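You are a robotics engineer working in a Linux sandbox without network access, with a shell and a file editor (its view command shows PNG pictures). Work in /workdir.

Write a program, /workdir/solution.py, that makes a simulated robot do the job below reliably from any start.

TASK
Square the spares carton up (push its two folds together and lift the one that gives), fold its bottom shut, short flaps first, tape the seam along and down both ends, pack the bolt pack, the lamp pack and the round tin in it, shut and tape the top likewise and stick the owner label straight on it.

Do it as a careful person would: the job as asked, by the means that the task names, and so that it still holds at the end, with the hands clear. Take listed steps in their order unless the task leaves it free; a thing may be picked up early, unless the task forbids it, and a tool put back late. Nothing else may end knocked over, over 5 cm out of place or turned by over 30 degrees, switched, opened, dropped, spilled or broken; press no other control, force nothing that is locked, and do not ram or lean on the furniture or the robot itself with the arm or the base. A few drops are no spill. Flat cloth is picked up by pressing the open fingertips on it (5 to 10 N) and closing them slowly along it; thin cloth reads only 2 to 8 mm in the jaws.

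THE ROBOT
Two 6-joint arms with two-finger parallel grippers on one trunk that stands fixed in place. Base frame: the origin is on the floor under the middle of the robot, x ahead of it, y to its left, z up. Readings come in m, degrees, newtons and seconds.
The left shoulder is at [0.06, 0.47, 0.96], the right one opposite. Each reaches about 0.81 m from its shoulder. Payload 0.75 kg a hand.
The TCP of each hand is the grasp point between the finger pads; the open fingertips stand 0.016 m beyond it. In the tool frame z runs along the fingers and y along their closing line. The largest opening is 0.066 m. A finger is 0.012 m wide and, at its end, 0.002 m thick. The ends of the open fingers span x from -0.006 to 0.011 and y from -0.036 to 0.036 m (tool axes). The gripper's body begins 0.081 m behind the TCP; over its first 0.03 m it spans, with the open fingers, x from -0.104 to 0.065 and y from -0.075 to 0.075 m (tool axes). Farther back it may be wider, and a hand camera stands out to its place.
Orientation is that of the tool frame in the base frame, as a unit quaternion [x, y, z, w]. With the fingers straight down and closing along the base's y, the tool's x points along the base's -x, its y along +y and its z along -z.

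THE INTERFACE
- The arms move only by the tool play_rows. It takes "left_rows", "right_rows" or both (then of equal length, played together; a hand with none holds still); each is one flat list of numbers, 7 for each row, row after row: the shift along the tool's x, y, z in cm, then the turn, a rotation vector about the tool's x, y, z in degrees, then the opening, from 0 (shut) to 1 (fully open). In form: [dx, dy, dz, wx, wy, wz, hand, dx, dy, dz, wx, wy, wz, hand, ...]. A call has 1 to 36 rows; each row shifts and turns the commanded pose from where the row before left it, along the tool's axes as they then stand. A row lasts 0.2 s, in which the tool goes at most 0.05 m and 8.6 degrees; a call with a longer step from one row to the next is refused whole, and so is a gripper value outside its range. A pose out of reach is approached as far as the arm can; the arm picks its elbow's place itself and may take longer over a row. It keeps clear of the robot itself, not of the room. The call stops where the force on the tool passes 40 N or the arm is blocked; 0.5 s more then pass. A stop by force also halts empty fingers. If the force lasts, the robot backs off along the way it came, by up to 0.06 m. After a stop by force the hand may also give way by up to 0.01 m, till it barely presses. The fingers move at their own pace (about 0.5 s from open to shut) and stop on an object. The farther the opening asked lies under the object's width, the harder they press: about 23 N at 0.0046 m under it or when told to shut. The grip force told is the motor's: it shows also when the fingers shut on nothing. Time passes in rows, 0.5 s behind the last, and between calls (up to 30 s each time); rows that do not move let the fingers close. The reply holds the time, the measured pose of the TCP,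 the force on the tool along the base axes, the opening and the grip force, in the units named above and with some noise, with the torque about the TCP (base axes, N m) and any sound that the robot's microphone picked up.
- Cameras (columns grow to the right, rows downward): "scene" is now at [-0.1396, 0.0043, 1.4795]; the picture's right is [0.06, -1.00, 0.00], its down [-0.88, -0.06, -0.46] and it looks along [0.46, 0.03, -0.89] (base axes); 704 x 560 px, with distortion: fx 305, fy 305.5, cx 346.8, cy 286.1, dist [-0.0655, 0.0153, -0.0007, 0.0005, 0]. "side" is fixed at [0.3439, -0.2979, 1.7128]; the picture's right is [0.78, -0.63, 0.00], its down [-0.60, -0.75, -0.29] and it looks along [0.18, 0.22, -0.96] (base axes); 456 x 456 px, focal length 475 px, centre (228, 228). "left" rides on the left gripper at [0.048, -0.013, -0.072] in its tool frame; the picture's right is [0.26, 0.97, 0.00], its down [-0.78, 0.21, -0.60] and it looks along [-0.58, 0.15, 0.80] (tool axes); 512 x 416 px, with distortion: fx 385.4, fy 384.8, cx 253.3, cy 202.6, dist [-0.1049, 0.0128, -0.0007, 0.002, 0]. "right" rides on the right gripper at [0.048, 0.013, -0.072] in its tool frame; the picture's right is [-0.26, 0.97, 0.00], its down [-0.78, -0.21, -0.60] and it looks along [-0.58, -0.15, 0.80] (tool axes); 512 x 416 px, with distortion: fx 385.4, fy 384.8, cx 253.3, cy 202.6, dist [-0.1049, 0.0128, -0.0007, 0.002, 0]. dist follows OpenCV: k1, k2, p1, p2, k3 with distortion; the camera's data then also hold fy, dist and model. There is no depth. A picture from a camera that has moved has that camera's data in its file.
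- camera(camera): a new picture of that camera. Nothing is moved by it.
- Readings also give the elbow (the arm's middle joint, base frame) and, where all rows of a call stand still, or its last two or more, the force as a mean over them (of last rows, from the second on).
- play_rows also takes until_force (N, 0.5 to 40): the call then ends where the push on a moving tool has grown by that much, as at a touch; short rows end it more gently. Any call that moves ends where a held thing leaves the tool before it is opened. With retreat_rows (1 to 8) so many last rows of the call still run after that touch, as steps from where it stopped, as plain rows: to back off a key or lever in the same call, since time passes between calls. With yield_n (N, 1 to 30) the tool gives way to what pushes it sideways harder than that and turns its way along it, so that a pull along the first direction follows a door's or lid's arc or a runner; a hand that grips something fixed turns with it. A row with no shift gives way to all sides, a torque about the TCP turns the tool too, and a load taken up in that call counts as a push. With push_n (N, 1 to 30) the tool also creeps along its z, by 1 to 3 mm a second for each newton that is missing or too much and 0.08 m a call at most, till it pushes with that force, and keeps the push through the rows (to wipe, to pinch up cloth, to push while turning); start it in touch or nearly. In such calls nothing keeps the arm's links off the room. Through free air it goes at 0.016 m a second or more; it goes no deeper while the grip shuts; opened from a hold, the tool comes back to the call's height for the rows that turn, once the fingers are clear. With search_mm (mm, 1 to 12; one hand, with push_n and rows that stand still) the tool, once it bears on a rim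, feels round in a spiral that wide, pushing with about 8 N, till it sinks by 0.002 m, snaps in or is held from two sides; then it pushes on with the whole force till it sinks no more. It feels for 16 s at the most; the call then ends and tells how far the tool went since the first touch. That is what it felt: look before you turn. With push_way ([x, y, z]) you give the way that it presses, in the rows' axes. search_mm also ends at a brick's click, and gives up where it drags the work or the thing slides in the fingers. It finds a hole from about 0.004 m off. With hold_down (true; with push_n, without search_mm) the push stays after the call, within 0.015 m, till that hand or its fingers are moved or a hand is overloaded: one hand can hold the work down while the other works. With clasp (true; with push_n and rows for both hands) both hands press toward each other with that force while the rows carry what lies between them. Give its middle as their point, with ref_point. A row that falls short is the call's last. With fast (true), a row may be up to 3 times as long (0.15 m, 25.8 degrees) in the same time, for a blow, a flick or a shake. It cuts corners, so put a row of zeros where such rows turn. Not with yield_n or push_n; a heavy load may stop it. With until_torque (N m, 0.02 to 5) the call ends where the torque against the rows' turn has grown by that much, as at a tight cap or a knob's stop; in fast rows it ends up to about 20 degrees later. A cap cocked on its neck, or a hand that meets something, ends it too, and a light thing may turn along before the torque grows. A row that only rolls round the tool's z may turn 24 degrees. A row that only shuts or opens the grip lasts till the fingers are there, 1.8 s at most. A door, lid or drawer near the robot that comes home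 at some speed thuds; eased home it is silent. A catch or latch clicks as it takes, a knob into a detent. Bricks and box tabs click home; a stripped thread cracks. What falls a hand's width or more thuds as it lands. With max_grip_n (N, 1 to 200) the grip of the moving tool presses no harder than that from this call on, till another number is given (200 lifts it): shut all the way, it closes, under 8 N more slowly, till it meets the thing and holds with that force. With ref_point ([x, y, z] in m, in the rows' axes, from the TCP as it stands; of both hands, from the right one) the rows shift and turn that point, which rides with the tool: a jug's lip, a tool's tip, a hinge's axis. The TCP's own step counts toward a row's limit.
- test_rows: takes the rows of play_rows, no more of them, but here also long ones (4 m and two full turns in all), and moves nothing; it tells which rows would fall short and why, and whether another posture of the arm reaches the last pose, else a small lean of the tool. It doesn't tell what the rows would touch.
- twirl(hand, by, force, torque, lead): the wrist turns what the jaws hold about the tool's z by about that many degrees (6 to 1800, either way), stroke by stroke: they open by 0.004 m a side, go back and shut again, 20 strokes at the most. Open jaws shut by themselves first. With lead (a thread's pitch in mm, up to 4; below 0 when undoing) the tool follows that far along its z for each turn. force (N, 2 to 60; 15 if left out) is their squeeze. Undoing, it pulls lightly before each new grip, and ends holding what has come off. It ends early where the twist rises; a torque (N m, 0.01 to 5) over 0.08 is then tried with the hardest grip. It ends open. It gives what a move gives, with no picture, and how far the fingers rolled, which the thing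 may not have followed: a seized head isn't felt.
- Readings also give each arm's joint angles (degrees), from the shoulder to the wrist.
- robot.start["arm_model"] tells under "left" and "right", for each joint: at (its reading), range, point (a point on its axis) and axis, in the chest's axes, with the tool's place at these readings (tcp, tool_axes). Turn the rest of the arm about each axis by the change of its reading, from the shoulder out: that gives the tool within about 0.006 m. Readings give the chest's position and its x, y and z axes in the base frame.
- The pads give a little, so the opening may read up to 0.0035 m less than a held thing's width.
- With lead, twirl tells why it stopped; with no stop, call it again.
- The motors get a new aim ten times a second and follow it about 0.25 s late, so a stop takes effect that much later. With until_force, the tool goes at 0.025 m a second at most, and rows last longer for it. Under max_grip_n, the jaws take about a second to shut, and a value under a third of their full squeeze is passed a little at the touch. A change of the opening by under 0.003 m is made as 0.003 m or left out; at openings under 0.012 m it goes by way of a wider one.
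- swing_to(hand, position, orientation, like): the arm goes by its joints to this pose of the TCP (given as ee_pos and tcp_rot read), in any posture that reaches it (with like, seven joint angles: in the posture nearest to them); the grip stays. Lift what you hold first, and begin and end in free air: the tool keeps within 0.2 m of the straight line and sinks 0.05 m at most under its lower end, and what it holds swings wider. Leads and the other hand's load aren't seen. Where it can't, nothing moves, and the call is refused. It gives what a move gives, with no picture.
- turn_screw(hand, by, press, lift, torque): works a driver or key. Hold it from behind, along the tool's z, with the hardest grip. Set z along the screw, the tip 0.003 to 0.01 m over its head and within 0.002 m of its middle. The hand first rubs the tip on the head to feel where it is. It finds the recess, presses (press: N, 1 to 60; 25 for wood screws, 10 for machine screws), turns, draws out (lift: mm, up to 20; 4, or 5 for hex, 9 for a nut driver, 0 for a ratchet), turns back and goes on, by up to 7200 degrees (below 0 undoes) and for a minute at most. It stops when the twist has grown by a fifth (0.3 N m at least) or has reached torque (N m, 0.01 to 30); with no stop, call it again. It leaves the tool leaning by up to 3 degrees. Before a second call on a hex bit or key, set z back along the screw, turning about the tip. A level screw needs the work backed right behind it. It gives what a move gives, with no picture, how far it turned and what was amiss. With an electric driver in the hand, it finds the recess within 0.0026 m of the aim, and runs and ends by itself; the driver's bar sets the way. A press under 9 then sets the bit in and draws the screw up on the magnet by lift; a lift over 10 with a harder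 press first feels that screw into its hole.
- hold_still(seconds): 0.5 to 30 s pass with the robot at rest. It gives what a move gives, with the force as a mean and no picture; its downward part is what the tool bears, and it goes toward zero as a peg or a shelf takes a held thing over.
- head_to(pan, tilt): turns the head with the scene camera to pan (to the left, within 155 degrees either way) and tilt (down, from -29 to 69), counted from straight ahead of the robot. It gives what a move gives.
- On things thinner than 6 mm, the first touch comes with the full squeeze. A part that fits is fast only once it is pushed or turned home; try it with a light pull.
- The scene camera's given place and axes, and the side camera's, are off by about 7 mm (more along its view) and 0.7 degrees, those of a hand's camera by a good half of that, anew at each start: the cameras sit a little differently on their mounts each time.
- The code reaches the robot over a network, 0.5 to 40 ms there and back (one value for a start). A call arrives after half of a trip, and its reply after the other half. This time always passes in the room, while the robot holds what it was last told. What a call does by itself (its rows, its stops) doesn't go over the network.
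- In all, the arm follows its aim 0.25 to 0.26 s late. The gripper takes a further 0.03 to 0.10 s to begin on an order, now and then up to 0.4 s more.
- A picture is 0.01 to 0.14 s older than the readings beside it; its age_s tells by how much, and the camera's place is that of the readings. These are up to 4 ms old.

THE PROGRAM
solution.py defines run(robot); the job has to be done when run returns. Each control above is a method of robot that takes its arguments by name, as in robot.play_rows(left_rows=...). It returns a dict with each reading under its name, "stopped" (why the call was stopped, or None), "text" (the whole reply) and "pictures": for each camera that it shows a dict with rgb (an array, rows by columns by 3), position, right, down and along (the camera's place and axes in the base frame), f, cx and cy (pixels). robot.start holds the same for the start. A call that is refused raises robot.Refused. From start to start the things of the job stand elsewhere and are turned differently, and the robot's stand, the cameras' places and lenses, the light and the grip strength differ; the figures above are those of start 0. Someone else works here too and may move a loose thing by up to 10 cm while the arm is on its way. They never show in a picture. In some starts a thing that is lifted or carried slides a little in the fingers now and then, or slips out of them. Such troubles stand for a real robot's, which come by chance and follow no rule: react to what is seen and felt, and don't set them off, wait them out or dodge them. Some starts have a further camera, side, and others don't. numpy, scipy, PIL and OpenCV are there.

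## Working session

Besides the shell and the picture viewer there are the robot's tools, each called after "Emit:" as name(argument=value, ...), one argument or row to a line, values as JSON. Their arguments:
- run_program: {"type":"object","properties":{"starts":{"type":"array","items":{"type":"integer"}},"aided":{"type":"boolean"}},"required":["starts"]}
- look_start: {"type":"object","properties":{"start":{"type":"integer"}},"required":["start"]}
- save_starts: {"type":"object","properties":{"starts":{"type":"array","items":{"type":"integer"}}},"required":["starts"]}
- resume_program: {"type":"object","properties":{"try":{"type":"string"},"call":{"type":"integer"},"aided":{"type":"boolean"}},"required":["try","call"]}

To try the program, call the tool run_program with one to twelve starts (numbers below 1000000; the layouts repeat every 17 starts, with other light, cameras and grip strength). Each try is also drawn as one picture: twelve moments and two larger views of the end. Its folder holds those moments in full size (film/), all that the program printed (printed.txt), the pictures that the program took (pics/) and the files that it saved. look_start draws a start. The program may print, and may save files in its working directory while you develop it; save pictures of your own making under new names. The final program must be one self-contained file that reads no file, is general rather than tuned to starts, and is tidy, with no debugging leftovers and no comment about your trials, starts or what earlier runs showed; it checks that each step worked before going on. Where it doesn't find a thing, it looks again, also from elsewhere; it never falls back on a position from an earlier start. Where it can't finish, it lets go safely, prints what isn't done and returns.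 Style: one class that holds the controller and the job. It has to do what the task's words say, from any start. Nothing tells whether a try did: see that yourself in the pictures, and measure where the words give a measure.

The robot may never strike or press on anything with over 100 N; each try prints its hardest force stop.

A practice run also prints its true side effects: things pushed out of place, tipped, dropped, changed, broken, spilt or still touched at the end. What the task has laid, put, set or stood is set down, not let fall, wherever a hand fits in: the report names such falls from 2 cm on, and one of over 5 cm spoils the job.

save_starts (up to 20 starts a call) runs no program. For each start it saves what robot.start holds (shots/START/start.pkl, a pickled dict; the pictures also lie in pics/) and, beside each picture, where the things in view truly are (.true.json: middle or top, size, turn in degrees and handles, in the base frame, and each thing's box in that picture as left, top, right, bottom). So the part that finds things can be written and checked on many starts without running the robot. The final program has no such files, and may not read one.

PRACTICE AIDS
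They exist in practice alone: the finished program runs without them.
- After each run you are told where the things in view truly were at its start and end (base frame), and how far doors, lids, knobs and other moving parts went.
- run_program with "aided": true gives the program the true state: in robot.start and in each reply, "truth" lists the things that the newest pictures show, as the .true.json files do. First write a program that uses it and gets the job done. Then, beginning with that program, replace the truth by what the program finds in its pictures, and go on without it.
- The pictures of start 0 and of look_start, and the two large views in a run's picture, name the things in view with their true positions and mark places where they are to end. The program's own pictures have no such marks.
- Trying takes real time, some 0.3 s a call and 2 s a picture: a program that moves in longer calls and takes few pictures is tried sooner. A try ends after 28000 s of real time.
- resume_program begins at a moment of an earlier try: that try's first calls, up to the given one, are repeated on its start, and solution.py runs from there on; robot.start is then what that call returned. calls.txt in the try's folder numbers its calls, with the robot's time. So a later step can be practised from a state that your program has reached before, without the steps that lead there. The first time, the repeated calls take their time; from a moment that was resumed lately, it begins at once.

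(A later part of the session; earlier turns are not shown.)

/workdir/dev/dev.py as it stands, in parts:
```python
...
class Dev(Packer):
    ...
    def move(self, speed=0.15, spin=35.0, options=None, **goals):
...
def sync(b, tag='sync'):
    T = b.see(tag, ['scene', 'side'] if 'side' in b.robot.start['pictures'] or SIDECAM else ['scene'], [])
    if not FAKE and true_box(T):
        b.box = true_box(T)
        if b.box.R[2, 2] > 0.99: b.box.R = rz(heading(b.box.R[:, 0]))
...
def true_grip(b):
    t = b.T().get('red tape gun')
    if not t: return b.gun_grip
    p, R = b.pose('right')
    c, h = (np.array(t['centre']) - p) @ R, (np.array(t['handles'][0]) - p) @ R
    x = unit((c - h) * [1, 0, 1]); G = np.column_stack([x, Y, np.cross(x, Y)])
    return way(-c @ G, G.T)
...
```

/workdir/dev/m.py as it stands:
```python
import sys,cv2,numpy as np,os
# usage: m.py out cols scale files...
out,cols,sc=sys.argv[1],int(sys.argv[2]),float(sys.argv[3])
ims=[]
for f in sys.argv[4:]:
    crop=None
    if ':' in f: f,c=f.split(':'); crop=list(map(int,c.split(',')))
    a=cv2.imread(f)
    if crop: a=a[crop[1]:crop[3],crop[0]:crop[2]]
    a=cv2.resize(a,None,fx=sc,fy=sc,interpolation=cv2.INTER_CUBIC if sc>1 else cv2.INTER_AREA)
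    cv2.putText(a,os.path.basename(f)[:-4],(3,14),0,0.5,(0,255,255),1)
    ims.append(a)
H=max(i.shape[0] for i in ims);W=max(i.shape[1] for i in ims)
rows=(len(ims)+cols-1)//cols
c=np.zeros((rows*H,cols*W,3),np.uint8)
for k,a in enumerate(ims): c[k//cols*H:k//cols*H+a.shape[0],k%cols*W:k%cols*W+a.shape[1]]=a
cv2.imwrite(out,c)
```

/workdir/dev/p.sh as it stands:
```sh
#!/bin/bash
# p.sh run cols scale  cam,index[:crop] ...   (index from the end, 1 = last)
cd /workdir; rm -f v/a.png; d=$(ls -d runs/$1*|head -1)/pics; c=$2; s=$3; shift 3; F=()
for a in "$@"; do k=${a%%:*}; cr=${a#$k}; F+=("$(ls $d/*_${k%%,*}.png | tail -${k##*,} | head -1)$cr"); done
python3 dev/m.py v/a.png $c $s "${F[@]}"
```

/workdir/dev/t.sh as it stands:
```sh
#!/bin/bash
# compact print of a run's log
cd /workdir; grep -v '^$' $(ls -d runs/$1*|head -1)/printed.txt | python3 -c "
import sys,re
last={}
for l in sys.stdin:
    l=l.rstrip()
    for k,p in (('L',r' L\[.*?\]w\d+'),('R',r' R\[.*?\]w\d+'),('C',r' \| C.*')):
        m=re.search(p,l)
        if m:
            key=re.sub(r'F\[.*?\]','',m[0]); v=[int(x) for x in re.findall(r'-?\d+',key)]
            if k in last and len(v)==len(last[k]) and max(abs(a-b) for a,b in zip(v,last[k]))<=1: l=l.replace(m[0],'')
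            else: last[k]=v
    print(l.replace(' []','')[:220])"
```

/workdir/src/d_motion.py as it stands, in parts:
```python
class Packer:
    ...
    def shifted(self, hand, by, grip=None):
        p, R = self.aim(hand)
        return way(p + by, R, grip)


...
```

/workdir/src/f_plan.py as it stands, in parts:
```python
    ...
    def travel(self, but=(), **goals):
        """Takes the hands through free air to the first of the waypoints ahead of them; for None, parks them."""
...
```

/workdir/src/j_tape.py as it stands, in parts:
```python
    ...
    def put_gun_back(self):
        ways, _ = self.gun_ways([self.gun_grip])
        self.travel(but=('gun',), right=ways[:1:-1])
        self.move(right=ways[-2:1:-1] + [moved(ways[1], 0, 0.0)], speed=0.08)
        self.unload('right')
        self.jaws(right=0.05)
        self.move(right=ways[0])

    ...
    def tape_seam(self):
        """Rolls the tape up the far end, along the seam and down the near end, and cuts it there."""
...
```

Emit:
resume_program(
  try="037_start1",
  call=107,
  aided=true,
)

```text
start 1: the program ran to its end; ended at 200 s after 10 calls; force stops 0; side effects: spares carton back bottom is still touched; spares carton front bottom is still touched; spares tape gun is still touched; spares tape gun does not stay where it was left; picture: runs/044_start1/film.png
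truly, at the start (base frame, m): spares carton middle [0.445, 0.05, 0.722], turned -90.0 degrees; bolt pack middle [0.424, 0.384, 0.737], turned -80.0 degrees; spares carton inside top [0.4, 0.05, 0.808], turned -90.0 degrees; lamp pack middle [0.333, -0.32, 0.74], turned -93.0 degrees; round tin middle [0.318, 0.305, 0.735], turned -167.0 degrees; owner label middle [0.485, 0.265, 0.795], turned -90.0 degrees; spares carton back bottom flap middle [0.351, -0.12, 0.732], turned to 0.0 degrees (shut 90.0, open 0.0); label feeder middle [0.511, 0.265, 0.757], turned -90.0 degrees; spares carton left bottom flap middle [0.355, 0.085, 0.729], turned to 0.0 degrees (shut 90.0, open 0.0); spares carton left wall middle [0.445, 0.085, 0.729], turned to 2.0 degrees (shut 90.0, open 0.0); spares carton front bottom flap middle [0.351, 0.05, 0.722], turned to 0.0 degrees (shut 90.0, open 0.0); spares carton back wall middle [0.445, -0.12, 0.732], turned to 178.0 degrees (shut 90.0, open 0.0); spares carton left top flap middle [0.535, 0.085, 0.729], turned to 0.0 degrees (shut 90.0, open 0.0); spares carton front top flap middle [0.539, 0.05, 0.722], turned to 0.0 degrees (shut 90.0, open 0.0); spares carton back top flap middle [0.539, -0.12, 0.732], turned to 0.0 degrees (shut 90.0, open 0.0)
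truly, at the end (base frame, m): spares carton middle [0.415, -0.13, 0.856], turned -25.0 degrees; bolt pack middle [0.424, 0.384, 0.737], turned -80.0 degrees; spares carton inside top [0.451, -0.051, 0.901], turned -25.0 degrees; lamp pack middle [0.333, -0.32, 0.74], turned -93.0 degrees; round tin middle [0.318, 0.305, 0.735], turned -167.0 degrees; owner label middle [0.485, 0.265, 0.795], turned -90.0 degrees; spares carton left bottom flap middle [0.379, -0.018, 0.898], turned to 96.8 degrees (shut 90.0, open 0.0); spares carton front bottom flap middle [0.433, -0.09, 0.907], turned to 90.3 degrees (shut 90.0, open 0.0); spares carton back bottom flap middle [0.469, -0.011, 0.907], turned to 90.3 degrees (shut 90.0, open 0.0); red tape gun middle [0.619, -0.112, 1.105], turned 3.0 degrees; spares carton left wall middle [0.34, 0.0, 0.856], turned to 89.8 degrees (shut 90.0, open 0.0); spares carton back wall middle [0.487, 0.028, 0.856], turned to 90.2 degrees (shut 90.0, open 0.0); spares carton right bottom flap middle [0.522, -0.083, 0.903], turned to 90.0 degrees (shut 90.0, open 0.0); spares carton right wall middle [0.562, -0.101, 0.856], turned to 89.8 degrees (shut 90.0, open 0.0); spares carton left top flap middle [0.339, 0.001, 0.766], turned to -1.3 degrees (shut 90.0, open 0.0); spares carton front top flap middle [0.417, -0.125, 0.763], turned to 6.2 degrees (shut 90.0, open 0.0)
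truly, parts that move: spares carton back bottom flap turns from 90 (shut) to 0 (open) degrees: 0 at the start, 0 to 90.3 on the way, 90.3 at the end; spares carton left bottom flap turns from 90 (shut) to 0 (open) degrees: 0 at the start, 0 to 96.8 on the way, 96.8 at the end; spares carton left wall turns from 90 (shut) to 0 (open) degrees: 2 at the start, 2 to 89.9 on the way, 89.8 at the end; spares carton front bottom flap turns from 90 (shut) to 0 (open) degrees: 0 at the start, 0 to 90.3 on the way, 90.3 at the end; spares carton back wall turns from 90 (shut) to 0 (open) degrees: 178 at the start, 90.1 to 178 on the way, 90.2 at the end; spares carton left top flap turns from 90 (shut) to 0 (open) degrees: 0 at the start, -1.3 to 0 on the way, -1.3 at the end; spares carton front top flap turns from 90 (shut) to 0 (open) degrees: 0 at the start, 0 to 6.2 on the way, 6.2 at the end; spares carton back top flap turns from 90 (shut) to 0 (open) degrees: 0 at the start, 0 to 0 on the way, 0 at the end
```

```bash
cd /workdir && dev/t.sh 044
```

```text
#109 sync | C[451 -50 856] h155 r-0 t0 s90 bb90 fb90 ft6 lb97 rb90
chose right room 0.0150 cost 0.0014
#112 gripped L[411 -35 928]e[3 1 1]F[0 3 27]w55 R[470 -397 745]e[0 0 0]F[-2 -1 6]w22
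#114 taken R[470 -398 945]e[0 -1 -1]F[9 -2 -7]w22
    roller [-255.  309. -144.] grip [-46.  23.  -2.] tilt 3
#117 in hand R[593 -111 1149]e[1 -1 2]F[2 1 0]w22
    roller [-259.  -31.   70.] grip [-49.  14.  -4.] tilt 7
   from right [ 22.  27.  74. -79. -45.  63.]
    [ 0.6207 -0.1232  1.1488] None
    [ 0.6179 -0.1219  1.0498] None
  File "solution.py", line 1396, in main
    b.tape_seam()
    ~~~~~~~~~~~^^
  File "solution.py", line 1195, in tape_seam
    self.move(right=beside(), speed=0.1)
    ~~~~~~~~~^^^^^^^^^^^^^^^^^^^^^^^^^^^
  File "solution.py", line 1304, in move
    return Packer.move(self, speed, spin, options, **goals)
           ~~~~~~~~~~~^^^^^^^^^^^^^^^^^^^^^^^^^^^^^^^^^^^^^
  File "solution.py", line 553, in move
    raise RuntimeError('a pose is out of reach of the ' + ' or '.join(goals) + ' arm')
RuntimeError: a pose is out of reach of the right arm
```

```bash
cd /workdir && sed -i 's/G = np.column_stack(\[x, Y, np.cross(x, Y)\])/G = np.column_stack([x, -Y, np.cross(x, -Y)])/' dev/dev.py && cat > dev/e25.py <<'E'
RESUME = ('044_start1', 114)
def main(b):
    b.tape_seam()
    b.move(left=b.shifted('left', [0, 0.03, 0.05]))
    b.put_gun_back()
    b.travel(left=None, right=None)
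    sync(b)
QUIET = True
E
./mk dev/e25.py; timeout 200 python3 dev/fake.py | cut -c1-100 | tail -3
```

```text
137 sync, 
robot time 65 cpu 2
least room between the arms [(125, 0.002)] palm {}
```

Emit:
resume_program(
  try="044_start1",
  call=114,
  aided=true,
)

```text
start 1: the program ran to its end; ended at 252 s after 29 calls; force stops 0; side effects: none; picture: runs/045_start1/film.png
truly, at the start (base frame, m): spares carton middle [0.445, 0.05, 0.722], turned -90.0 degrees; bolt pack middle [0.424, 0.384, 0.737], turned -80.0 degrees; spares carton inside top [0.4, 0.05, 0.808], turned -90.0 degrees; lamp pack middle [0.333, -0.32, 0.74], turned -93.0 degrees; round tin middle [0.318, 0.305, 0.735], turned -167.0 degrees; owner label middle [0.485, 0.265, 0.795], turned -90.0 degrees; spares carton back bottom flap middle [0.351, -0.12, 0.732], turned to 0.0 degrees (shut 90.0, open 0.0); label feeder middle [0.511, 0.265, 0.757], turned -90.0 degrees; spares carton left bottom flap middle [0.355, 0.085, 0.729], turned to 0.0 degrees (shut 90.0, open 0.0); spares carton left wall middle [0.445, 0.085, 0.729], turned to 2.0 degrees (shut 90.0, open 0.0); spares carton front bottom flap middle [0.351, 0.05, 0.722], turned to 0.0 degrees (shut 90.0, open 0.0); spares carton back wall middle [0.445, -0.12, 0.732], turned to 178.0 degrees (shut 90.0, open 0.0); spares carton left top flap middle [0.535, 0.085, 0.729], turned to 0.0 degrees (shut 90.0, open 0.0); spares carton front top flap middle [0.539, 0.05, 0.722], turned to 0.0 degrees (shut 90.0, open 0.0); spares carton back top flap middle [0.539, -0.12, 0.732], turned to 0.0 degrees (shut 90.0, open 0.0)
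truly, at the end (base frame, m): spares carton middle [0.289, -0.037, 0.856], turned -21.0 degrees; bolt pack middle [0.424, 0.384, 0.737], turned -80.0 degrees; spares carton inside top [0.319, 0.045, 0.901], turned -21.0 degrees; lamp pack middle [0.333, -0.32, 0.74], turned -93.0 degrees; round tin middle [0.318, 0.305, 0.735], turned -167.0 degrees; owner label middle [0.485, 0.265, 0.795], turned -90.0 degrees; spares carton back bottom flap middle [0.333, 0.086, 0.907], turned to 90.0 degrees (shut 90.0, open 0.0); red tape gun middle [0.538, -0.38, 0.749], turned -5.0 degrees; label feeder middle [0.511, 0.265, 0.757], turned -90.0 degrees; spares carton left bottom flap middle [0.245, 0.073, 0.898], turned to 96.7 degrees (shut 90.0, open 0.0); spares carton left wall middle [0.204, 0.088, 0.856], turned to 90.6 degrees (shut 90.0, open 0.0)
truly, parts that move: spares carton back bottom flap turns from 90 (shut) to 0 (open) degrees: 0 at the start, 0 to 90.3 on the way, 90 at the end; spares carton left bottom flap turns from 90 (shut) to 0 (open) degrees: 0 at the start, 0 to 96.8 on the way, 96.7 at the end; spares carton left wall turns from 90 (shut) to 0 (open) degrees: 2 at the start, 2 to 90.7 on the way, 90.6 at the end; spares carton front bottom flap turns from 90 (shut) to 0 (open) degrees: 0 at the start, 0 to 90.3 on the way, 90 at the end; spares carton back wall turns from 90 (shut) to 0 (open) degrees: 178 at the start, 89.3 to 178 on the way, 89.4 at the end; spares carton left top flap turns from 90 (shut) to 0 (open) degrees: 0 at the start, -1.3 to 0 on the way, -0.2 at the end; spares carton front top flap turns from 90 (shut) to 0 (open) degrees: 0 at the start, -0.3 to 6.5 on the way, -0.3 at the end; spares carton back top flap turns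 from 90 (shut) to 0 (open) degrees: 0 at the start, 0 to 0 on the way, 0 at the end
```

```bash
cd /workdir && dev/t.sh 045; dev/p.sh 045 3 2 left,2:50,100,306,330 left,1:50,100,306,330 side,1:140,130,396,360 scene,3:230,150,486,380 scene,2:230,150,486,380 scene,1:230,150,486,380
```

```text
#117 in hand L[411 -36 927]e[2 0 1]F[0 3 26]w55 R[592 -110 1149]e[0 0 3]F[2 0 0]w22 | C[451 -51 856] h156 r-0 t0 s90 bb90 fb90 ft6 lb97 rb90
    roller [-158.  -28.   49.] grip [-48. -14.   4.] tilt 6
#121 beside R[589 -117 1044]e[0 1 0]F[5 3 -4]w22
    roller [-151.   -3.  -58.] grip [-48. -15.   4.] tilt 7
#122 pressed R[576 -111 1043]e[0 0 -1]F[16 2 -6]w22
    roller [-132.   -1.  -59.] grip [-49. -16.   4.] tilt 6
   #123 heard: rip
#123 up R[557 -104 1085]e[0 -1 -5]F[13 2 -8]w22
    roller [-132.   -1.  -17.] grip [-48. -16.   4.] tilt 7
   #124 heard: rip
#125 on R[585 -124 1107]e[8 -12 -3]F[12 2 4]w22
    roller [-123.    5.    7.] grip [-49. -15.   4.] tilt 7
#127 mid R[529 -105 1109]e[18 -23 -2]F[14 0 5]w26
    roller [-82.   9.  12.] grip [-45. -28.   3.] tilt 8
#128 aside L[456 24 918]e[0 3 -5]F[5 -3 20]w0 R[508 -82 1100]e[-3 -1 -10]F[0 1 -1]w22 | C[322 33 857] h158 r0 t0 s89 bb90 fb90 lb97 rb90
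    roller [-32.  -2.  -9.] grip [-58. -14.   2.] tilt 9
   #129 heard: snap
#129 end R[395 -34 1087]e[26 -16 -26]F[15 4 -6]w26
    roller [ 56.  -4. -19.] grip [-55. -29.  -1.] tilt 13
#130 corner L[455 25 916]e[-1 4 -7]F[1 -1 20]w0 R[237 47 1064]e[17 -5 6]F[1 1 2]w23 | C[319 38 856] h157 r0 t0 s89 bb90 fb90 lb97 rb90
    roller [98. -6.  5.] grip [-59. -20.  -3.] tilt 10
#132 down R[232 51 1018]e[14 -1 19]F[-1 3 8]w26
    roller [ 95. -10. -19.] grip [-52. -30.  -2.] tilt 8
#134 cut R[221 58 999]e[5 4 28]F[1 1 13]w33
    roller [116. -12. -39.] grip [-47. -41.  -2.] tilt 7
chose right room 0.0150 cost 0.0012
#143 sync | C[318 45 856] h159 r0 t0 s89 bb90 lb97
```

View /workdir/v/a.png

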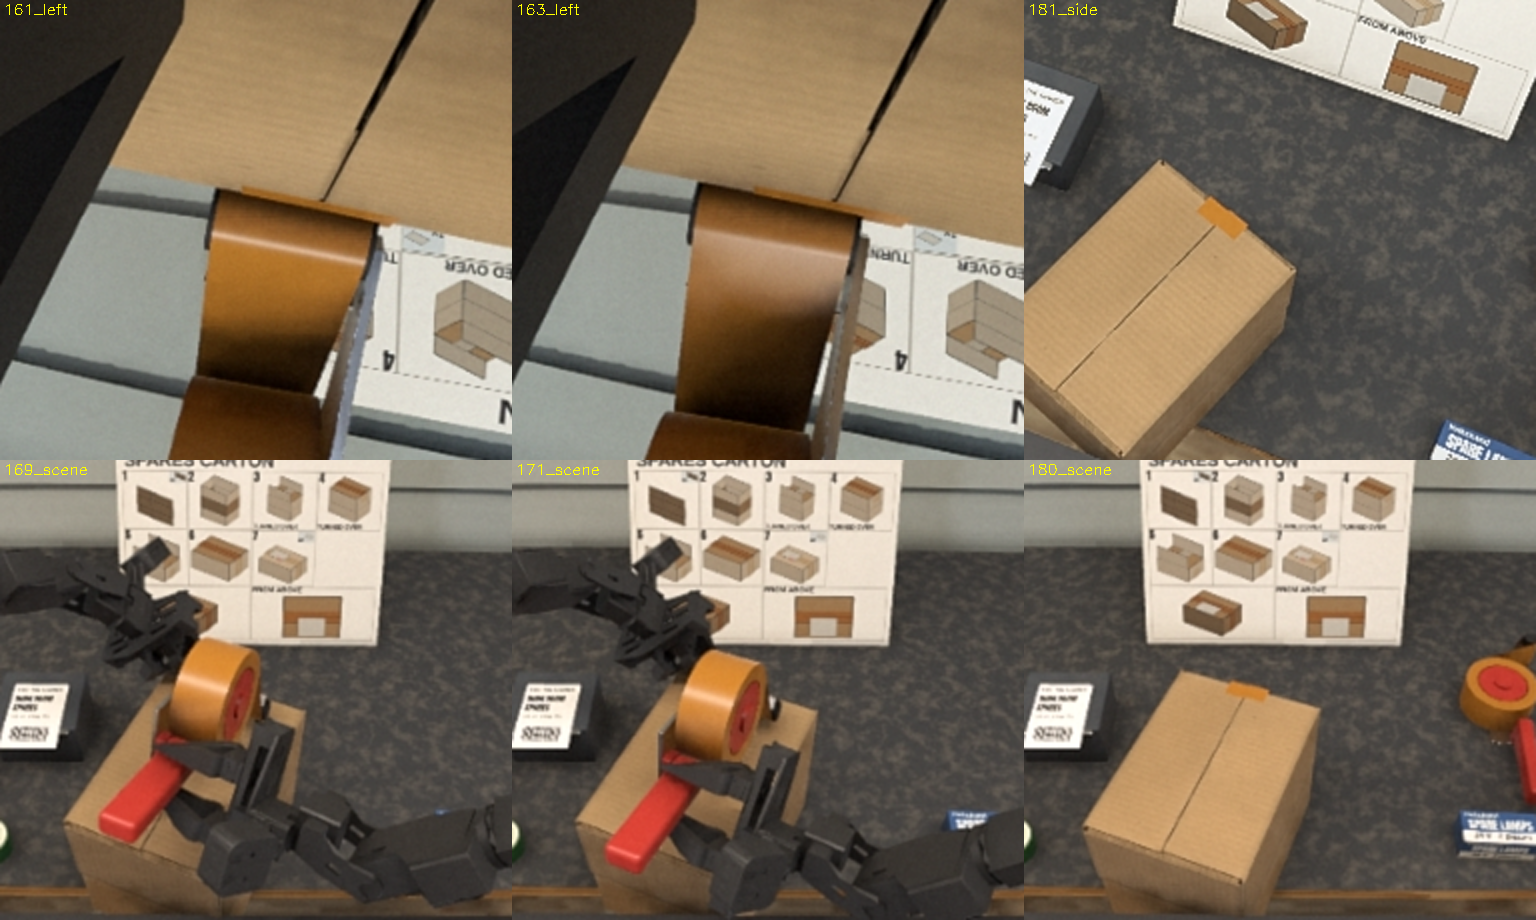

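```bash
cd /workdir && ls src dev && wc -l src/*.py && cat src/a_geom.py src/c_world.py
```

```text
dev:
ba.py
ba2.py
ba3.py
ba4.py
base.py
cam.py
dev.py
dog.py
e1.py
e10.py
e11.py
e12.py
e13.py
e14.py
e15.py
e16.py
e17.py
e18.py
e19.py
e2.py
e20.py
e21.py
e22.py
e23.py
e24.py
e25.py
e3.py
e4.py
e5.py
e6.py
e7.py
e8.py
e9.py
fake.py
fg.py
fr.py
fr2.py
kin.py
lib.py
lib2.py
m.py
maps.py
p.sh
pick.py
t.sh
truth.py
verbose.py
x.py

src:
a_geom.py
b_camera.py
c_world.py
d_motion.py
e_see.py
f_plan.py
h_square.py
i_fold.py
j_tape.py
  145 src/a_geom.py
  149 src/b_camera.py
  102 src/c_world.py
  193 src/d_motion.py
  128 src/e_see.py
  134 src/f_plan.py
  133 src/h_square.py
  146 src/i_fold.py
   86 src/j_tape.py
 1216 total
"""Erects, tapes, packs, closes and labels the spares carton with two arms."""
import itertools
import re
from types import SimpleNamespace

import cv2
import numpy as np
from scipy.optimize import least_squares
from scipy.spatial.transform import Rotation

X, Y, Z = np.eye(3)
HANDS = ('left', 'right')
TABLE = 0.72

# The arms: geometry, joint limits, servo stiffness (N m / rad) and lag (degrees).
SIDE = {'left': -1.0, 'right': 1.0}
SHOULDER = {'left': np.array([0.06, 0.47, 0.96]), 'right': np.array([0.06, -0.47, 0.96])}
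UPPER, FORE, HAND, CRANK = 0.3058, 0.3, 0.1997, 11.23
LIMITS = np.array([[-172, 172], [-101, 69], [14, 175], [-172, 172], [-102, 123], [-172, 172]], float)
STIFFNESS = np.array([65.0, 150.0, 150.0, 80.0, 100.0, 15.0])
FRICTION = np.array([0.24, 0.10, 0.19, 0.15, 0.12, 0.33])
LOAD_FRICTION = np.array([0.0, 0.095, 0.085, 0.0, 0.0, 0.0])
DROOP = np.array([0.0, 0.16, 0.14, 0.7, 0.4, 0.0])
TIP, JAW = 0.016, 0.066
PARKED = np.array([0.0, -25.0, 115.0, 0.0, 88.0, 0.0])
SURVEY = np.array([[58, -17, 136, -75, 41, -60], [45, -20, 120, -40, 55, -79], [54, 44, 60, -59, 108, -73],
                   [23, 39, 50, 26, 109, -18], [6, 30, 75, 62, 96, 26], [29, 25, 58, 7, 98, 108],
                   [35, 15, 80, 0, 100, 60], [-12, 12, 95, 50, 80, 30], [8, 15, 80, -10, 100, 0]], float)


# ------------------------------------------------------------------ geometry

def unit(v):
    v = np.asarray(v, float)
    return v / np.linalg.norm(v)


def frame(z, y=None, x=None):
    """Axes (as columns) with the given z, and y or x as near as possible to the given one."""
    z = unit(z)
    if y is None:
        y = np.cross(z, x)
    x = unit(np.cross(y, z))
    return np.column_stack([x, np.cross(z, x), z])


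def cos(deg):
    return np.cos(np.radians(deg))


def sin(deg):
    return np.sin(np.radians(deg))


def rx(deg):
    c, s = cos(deg), sin(deg)
    return np.array([[1.0, 0, 0], [0, c, -s], [0, s, c]])


def ry(deg):
    c, s = cos(deg), sin(deg)
    return np.array([[c, 0, s], [0, 1.0, 0], [-s, 0, c]])


def rz(deg):
    c, s = cos(deg), sin(deg)
    return np.array([[c, -s, 0], [s, c, 0], [0, 0, 1.0]])


def turned(vector):
    """The rotation matrix of a rotation vector in degrees."""
    return cv2.Rodrigues(np.radians(np.asarray(vector, float)))[0]


def turn_of(R):
    """The rotation vector, in degrees, of a rotation matrix."""
    return Rotation.from_matrix(R).as_rotvec(degrees=True)


def heading(v):
    return float(np.degrees(np.arctan2(v[1], v[0])))


def wrap(deg, period=360.0):
    return (deg + period / 2) % period - period / 2


def chain(hand, q):
    """The TCP, the tool's axes, and a point and an axis of each joint."""
    s = SIDE[hand]
    R1 = rz(s * q[0])
    elbow = SHOULDER[hand] + UPPER * (R1 @ ry(q[1] + CRANK))[:, 2]
    R3 = R1 @ ry(q[1] + q[2])
    wrist = elbow + FORE * R3[:, 2]
    R5 = R3 @ rz(s * q[3]) @ ry(q[4])
    R = R5 @ rz(s * q[5])
    points = np.array([SHOULDER[hand], SHOULDER[hand], elbow, wrist, wrist, wrist])
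    axes = np.array([s * Z, R1[:, 1], R1[:, 1], s * R3[:, 2], R5[:, 1], s * R[:, 2]])
    return wrist + HAND * R[:, 2], R, points, axes


def fk(hand, q):
    return chain(hand, q)[:2]


def ik(hand, p, R, near=None):
    """Joint angles for a tool pose, or None: the wrist bent down, or as near as can be to `near`."""
    s = SIDE[hand]
    w = np.asarray(p) - HAND * R[:, 2] - SHOULDER[hand]
    c = (w @ w - UPPER ** 2 - FORE ** 2) / (2 * UPPER * FORE)
    if abs(c) > 1:
        return None
    e = np.arccos(c)
    lean = np.arctan2(np.hypot(w[0], w[1]), w[2]) - np.arctan2(FORE * np.sin(e), UPPER + FORE * np.cos(e))
    q1, q2, q3 = heading(w), np.degrees(lean) - CRANK, np.degrees(e) + CRANK
    M = (rz(q1) @ ry(q2 + q3)).T @ R
    q = np.array([s * q1, q2, q3, s * heading(M[:, 2]), np.degrees(np.arccos(np.clip(M[2, 2], -1, 1))),
                  s * heading([-M[2, 0], M[2, 1]])])
    return q if near is None else min(q, flipped(q), key=lambda a: np.abs(a - near).sum())


def flipped(q):
    """The other posture of the wrist that gives the same tool pose."""
    return np.array([*q[:3], wrap(q[3] + 180), -q[4], wrap(q[5] + 180)])


def margin(q):
    """How far, in degrees, a posture is from the nearest joint limit."""
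    return -99.0 if q is None else float(min((q - LIMITS[:, 0]).min(), (LIMITS[:, 1] - q).min()))


def way(p, R, grip=None, push=(0, 0, 0)):
    """A waypoint: tool pose, opening in m (None keeps it) and the force to push with."""
    return SimpleNamespace(p=np.asarray(p, float), R=R, grip=grip, push=np.asarray(push, float))


def tip_way(p, R, grip=None, push=(0, 0, 0)):
    """A waypoint given by the place of the fingertips."""
    return way(np.asarray(p, float) - TIP * R[:, 2], R, grip, push)



def moved(w, by, grip=None):
    return way(w.p + by, w.R, w.grip if grip is None else grip)


# ------------------------------------------------------ the things of the job

# The carton: inner length and width, height of the long and short walls, flap length and board thickness.
LONG, SHORT, HIGH, LOW, FLAP, BOARD = 0.24, 0.17, 0.101, 0.093, 0.086, 0.0035
# The heading of the seam, toward the robot and its left, at which both arms reach all flaps and the tape's whole run.
SEAM = 155.0


def body(p, R, size):
    return SimpleNamespace(p=np.array(p, float), R=R, size=np.array(size, float))


def carton(p, R, skew=90.0, flaps=((0, 0, 0, 0), (0, 0, 0, 0))):
    """The carton's state: middle, axes (length, width, tube), corner angle, and its upper and lower flaps' folds."""
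    return SimpleNamespace(p=np.array(p, float), R=R, skew=float(skew), flaps=np.array(flaps, float))


def lying(fold, yaw, skew):
    """The carton on its front wall, by the middle of its left fold on the table."""
    R = rz(yaw) @ np.column_stack([Y, Z, X])
    return carton(fold + R @ [-(LONG + SHORT * cos(skew)) / 2, BOARD + SHORT * sin(skew) / 2, 0], R, skew)


def wall(box, k):
    """Wall k (0 and 2 are the short ones): its middle, outward and lengthwise directions, length and height."""
    across = np.array([-cos(box.skew), sin(box.skew), 0])
    sign = 1 if k < 2 else -1
    if k % 2:
        middle, out, length, height = across * SHORT / 2, Y, LONG, HIGH
    else:
        middle, out, length, height = X * LONG / 2, np.cross(across, Z), SHORT, LOW
    middle = box.p + sign * box.R @ (middle + out * BOARD / 2)
    return SimpleNamespace(p=middle, hinge=middle + box.R[:, 2] * height / 2, out=sign * box.R @ out,
                           along=sign * box.R @ np.cross(Z, out), length=length, height=height)


def flap(box, k, fold):
    """Wall k with the directions of its upper flap at this fold: from the crease to the edge, and off its outside."""
    w, tube = wall(box, k), box.R[:, 2]
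    w.reach, w.face = tube * cos(fold) - w.out * sin(fold), w.out * cos(fold) + tube * sin(fold)
    return w


def panels(box):
    """The four walls, the four upper flaps and the four lower flaps as thin bodies."""
    walls, tube = [wall(box, k) for k in range(4)], box.R[:, 2]
    parts = [body(w.p, frame(w.out, y=tube), (w.length, w.height, BOARD)) for w in walls]
    for up, folds in zip((tube, -tube), box.flaps):
        for w, fold in zip(walls, folds):
            reach = up * cos(fold) - w.out * sin(fold)
            parts.append(body(w.p + up * w.height / 2 + reach * FLAP / 2,
                              frame(w.out * cos(fold) + up * sin(fold), y=reach), (w.length - 0.006, FLAP, BOARD)))
    return parts


def skin(corners, step=0.014):
    """Points all over a six-sided body whose corners are ordered as block() orders them."""
    c = np.reshape(corners, (2, 2, 2, 3))
    shares = [np.linspace(0, 1, 2 + int(np.linalg.norm(np.diff(c, axis=k), axis=-1).max() / step)) for k in range(3)]
    points = np.einsum('ia,jb,kc,abcd->ijkd', *(np.column_stack([1 - t, t]) for t in shares), c)
    outer = np.ones(points.shape[:3], bool)
    outer[1:-1, 1:-1, 1:-1] = False
    return points[outer]


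def corners_of(thing):
    return thing.p + block(*np.outer(thing.size, (-0.5, 0.5))) @ thing.R.T


FINGER_SKIN = np.vstack([skin(finger_points(0)[0][k:k + 8], 0.008) for k in (0, 4, 8)])
PALM_SKIN = np.vstack([skin(corners) for corners in HAND_BLOCKS])
FURNITURE = (body((0.7, 0, TABLE - 0.1), np.eye(3), (1.1, 2, 0.2)), body((-0.1, 0, 0.73), np.eye(3), (0.56, 1.3, 0.2)))


def finger_skin(opening):
    finger = FINGER_SKIN + [0, opening / 2, 0]
    return np.vstack([finger, finger * [1, -1, 1]])


def hand_skin(opening):
    return np.vstack([finger_skin(opening), PALM_SKIN])


def gap(points, bodies):
    """The least distance of the points from the bodies; below zero inside one."""
    least, middle = 0.1, points.mean(0)
    radius = np.linalg.norm(points - middle, axis=1).max()
    for thing in bodies:
        if np.linalg.norm(np.maximum(np.abs((middle - thing.p) @ thing.R) - thing.size / 2, 0)) < radius + least:
            d = np.abs((points - thing.p) @ thing.R) - thing.size / 2
            least = min(least, (np.linalg.norm(np.maximum(d, 0), axis=1) + np.minimum(d.max(1), 0)).min())
    return least



# The tape gun, in its own axes as it lies on its side: x from the handle to the roller, z up.
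GUN_GRIP, GUN_BALANCE, GUN_MASS = np.array([-0.053, -0.017, -0.004]), np.array([0.025, -0.003, 0.0]), 0.36
ROLLER, ROLLER_RADIUS, ROLL = np.array([0.142, -0.051, 0.0]), 0.012, np.array([0.038, 0.011, 0.0])
GUN_SKIN = np.vstack([skin(block((-0.153, -0.022), (-0.027, -0.007), (-0.015, 0.015))),
                      skin(block((0.09, 0.154), (-0.063, -0.02), (-0.028, 0.026))),
                      [ROLL + rz(a) @ [0.052, 0, z] for a in range(0, 360, 15) for z in (-0.028, 0, 0.028)]])
```

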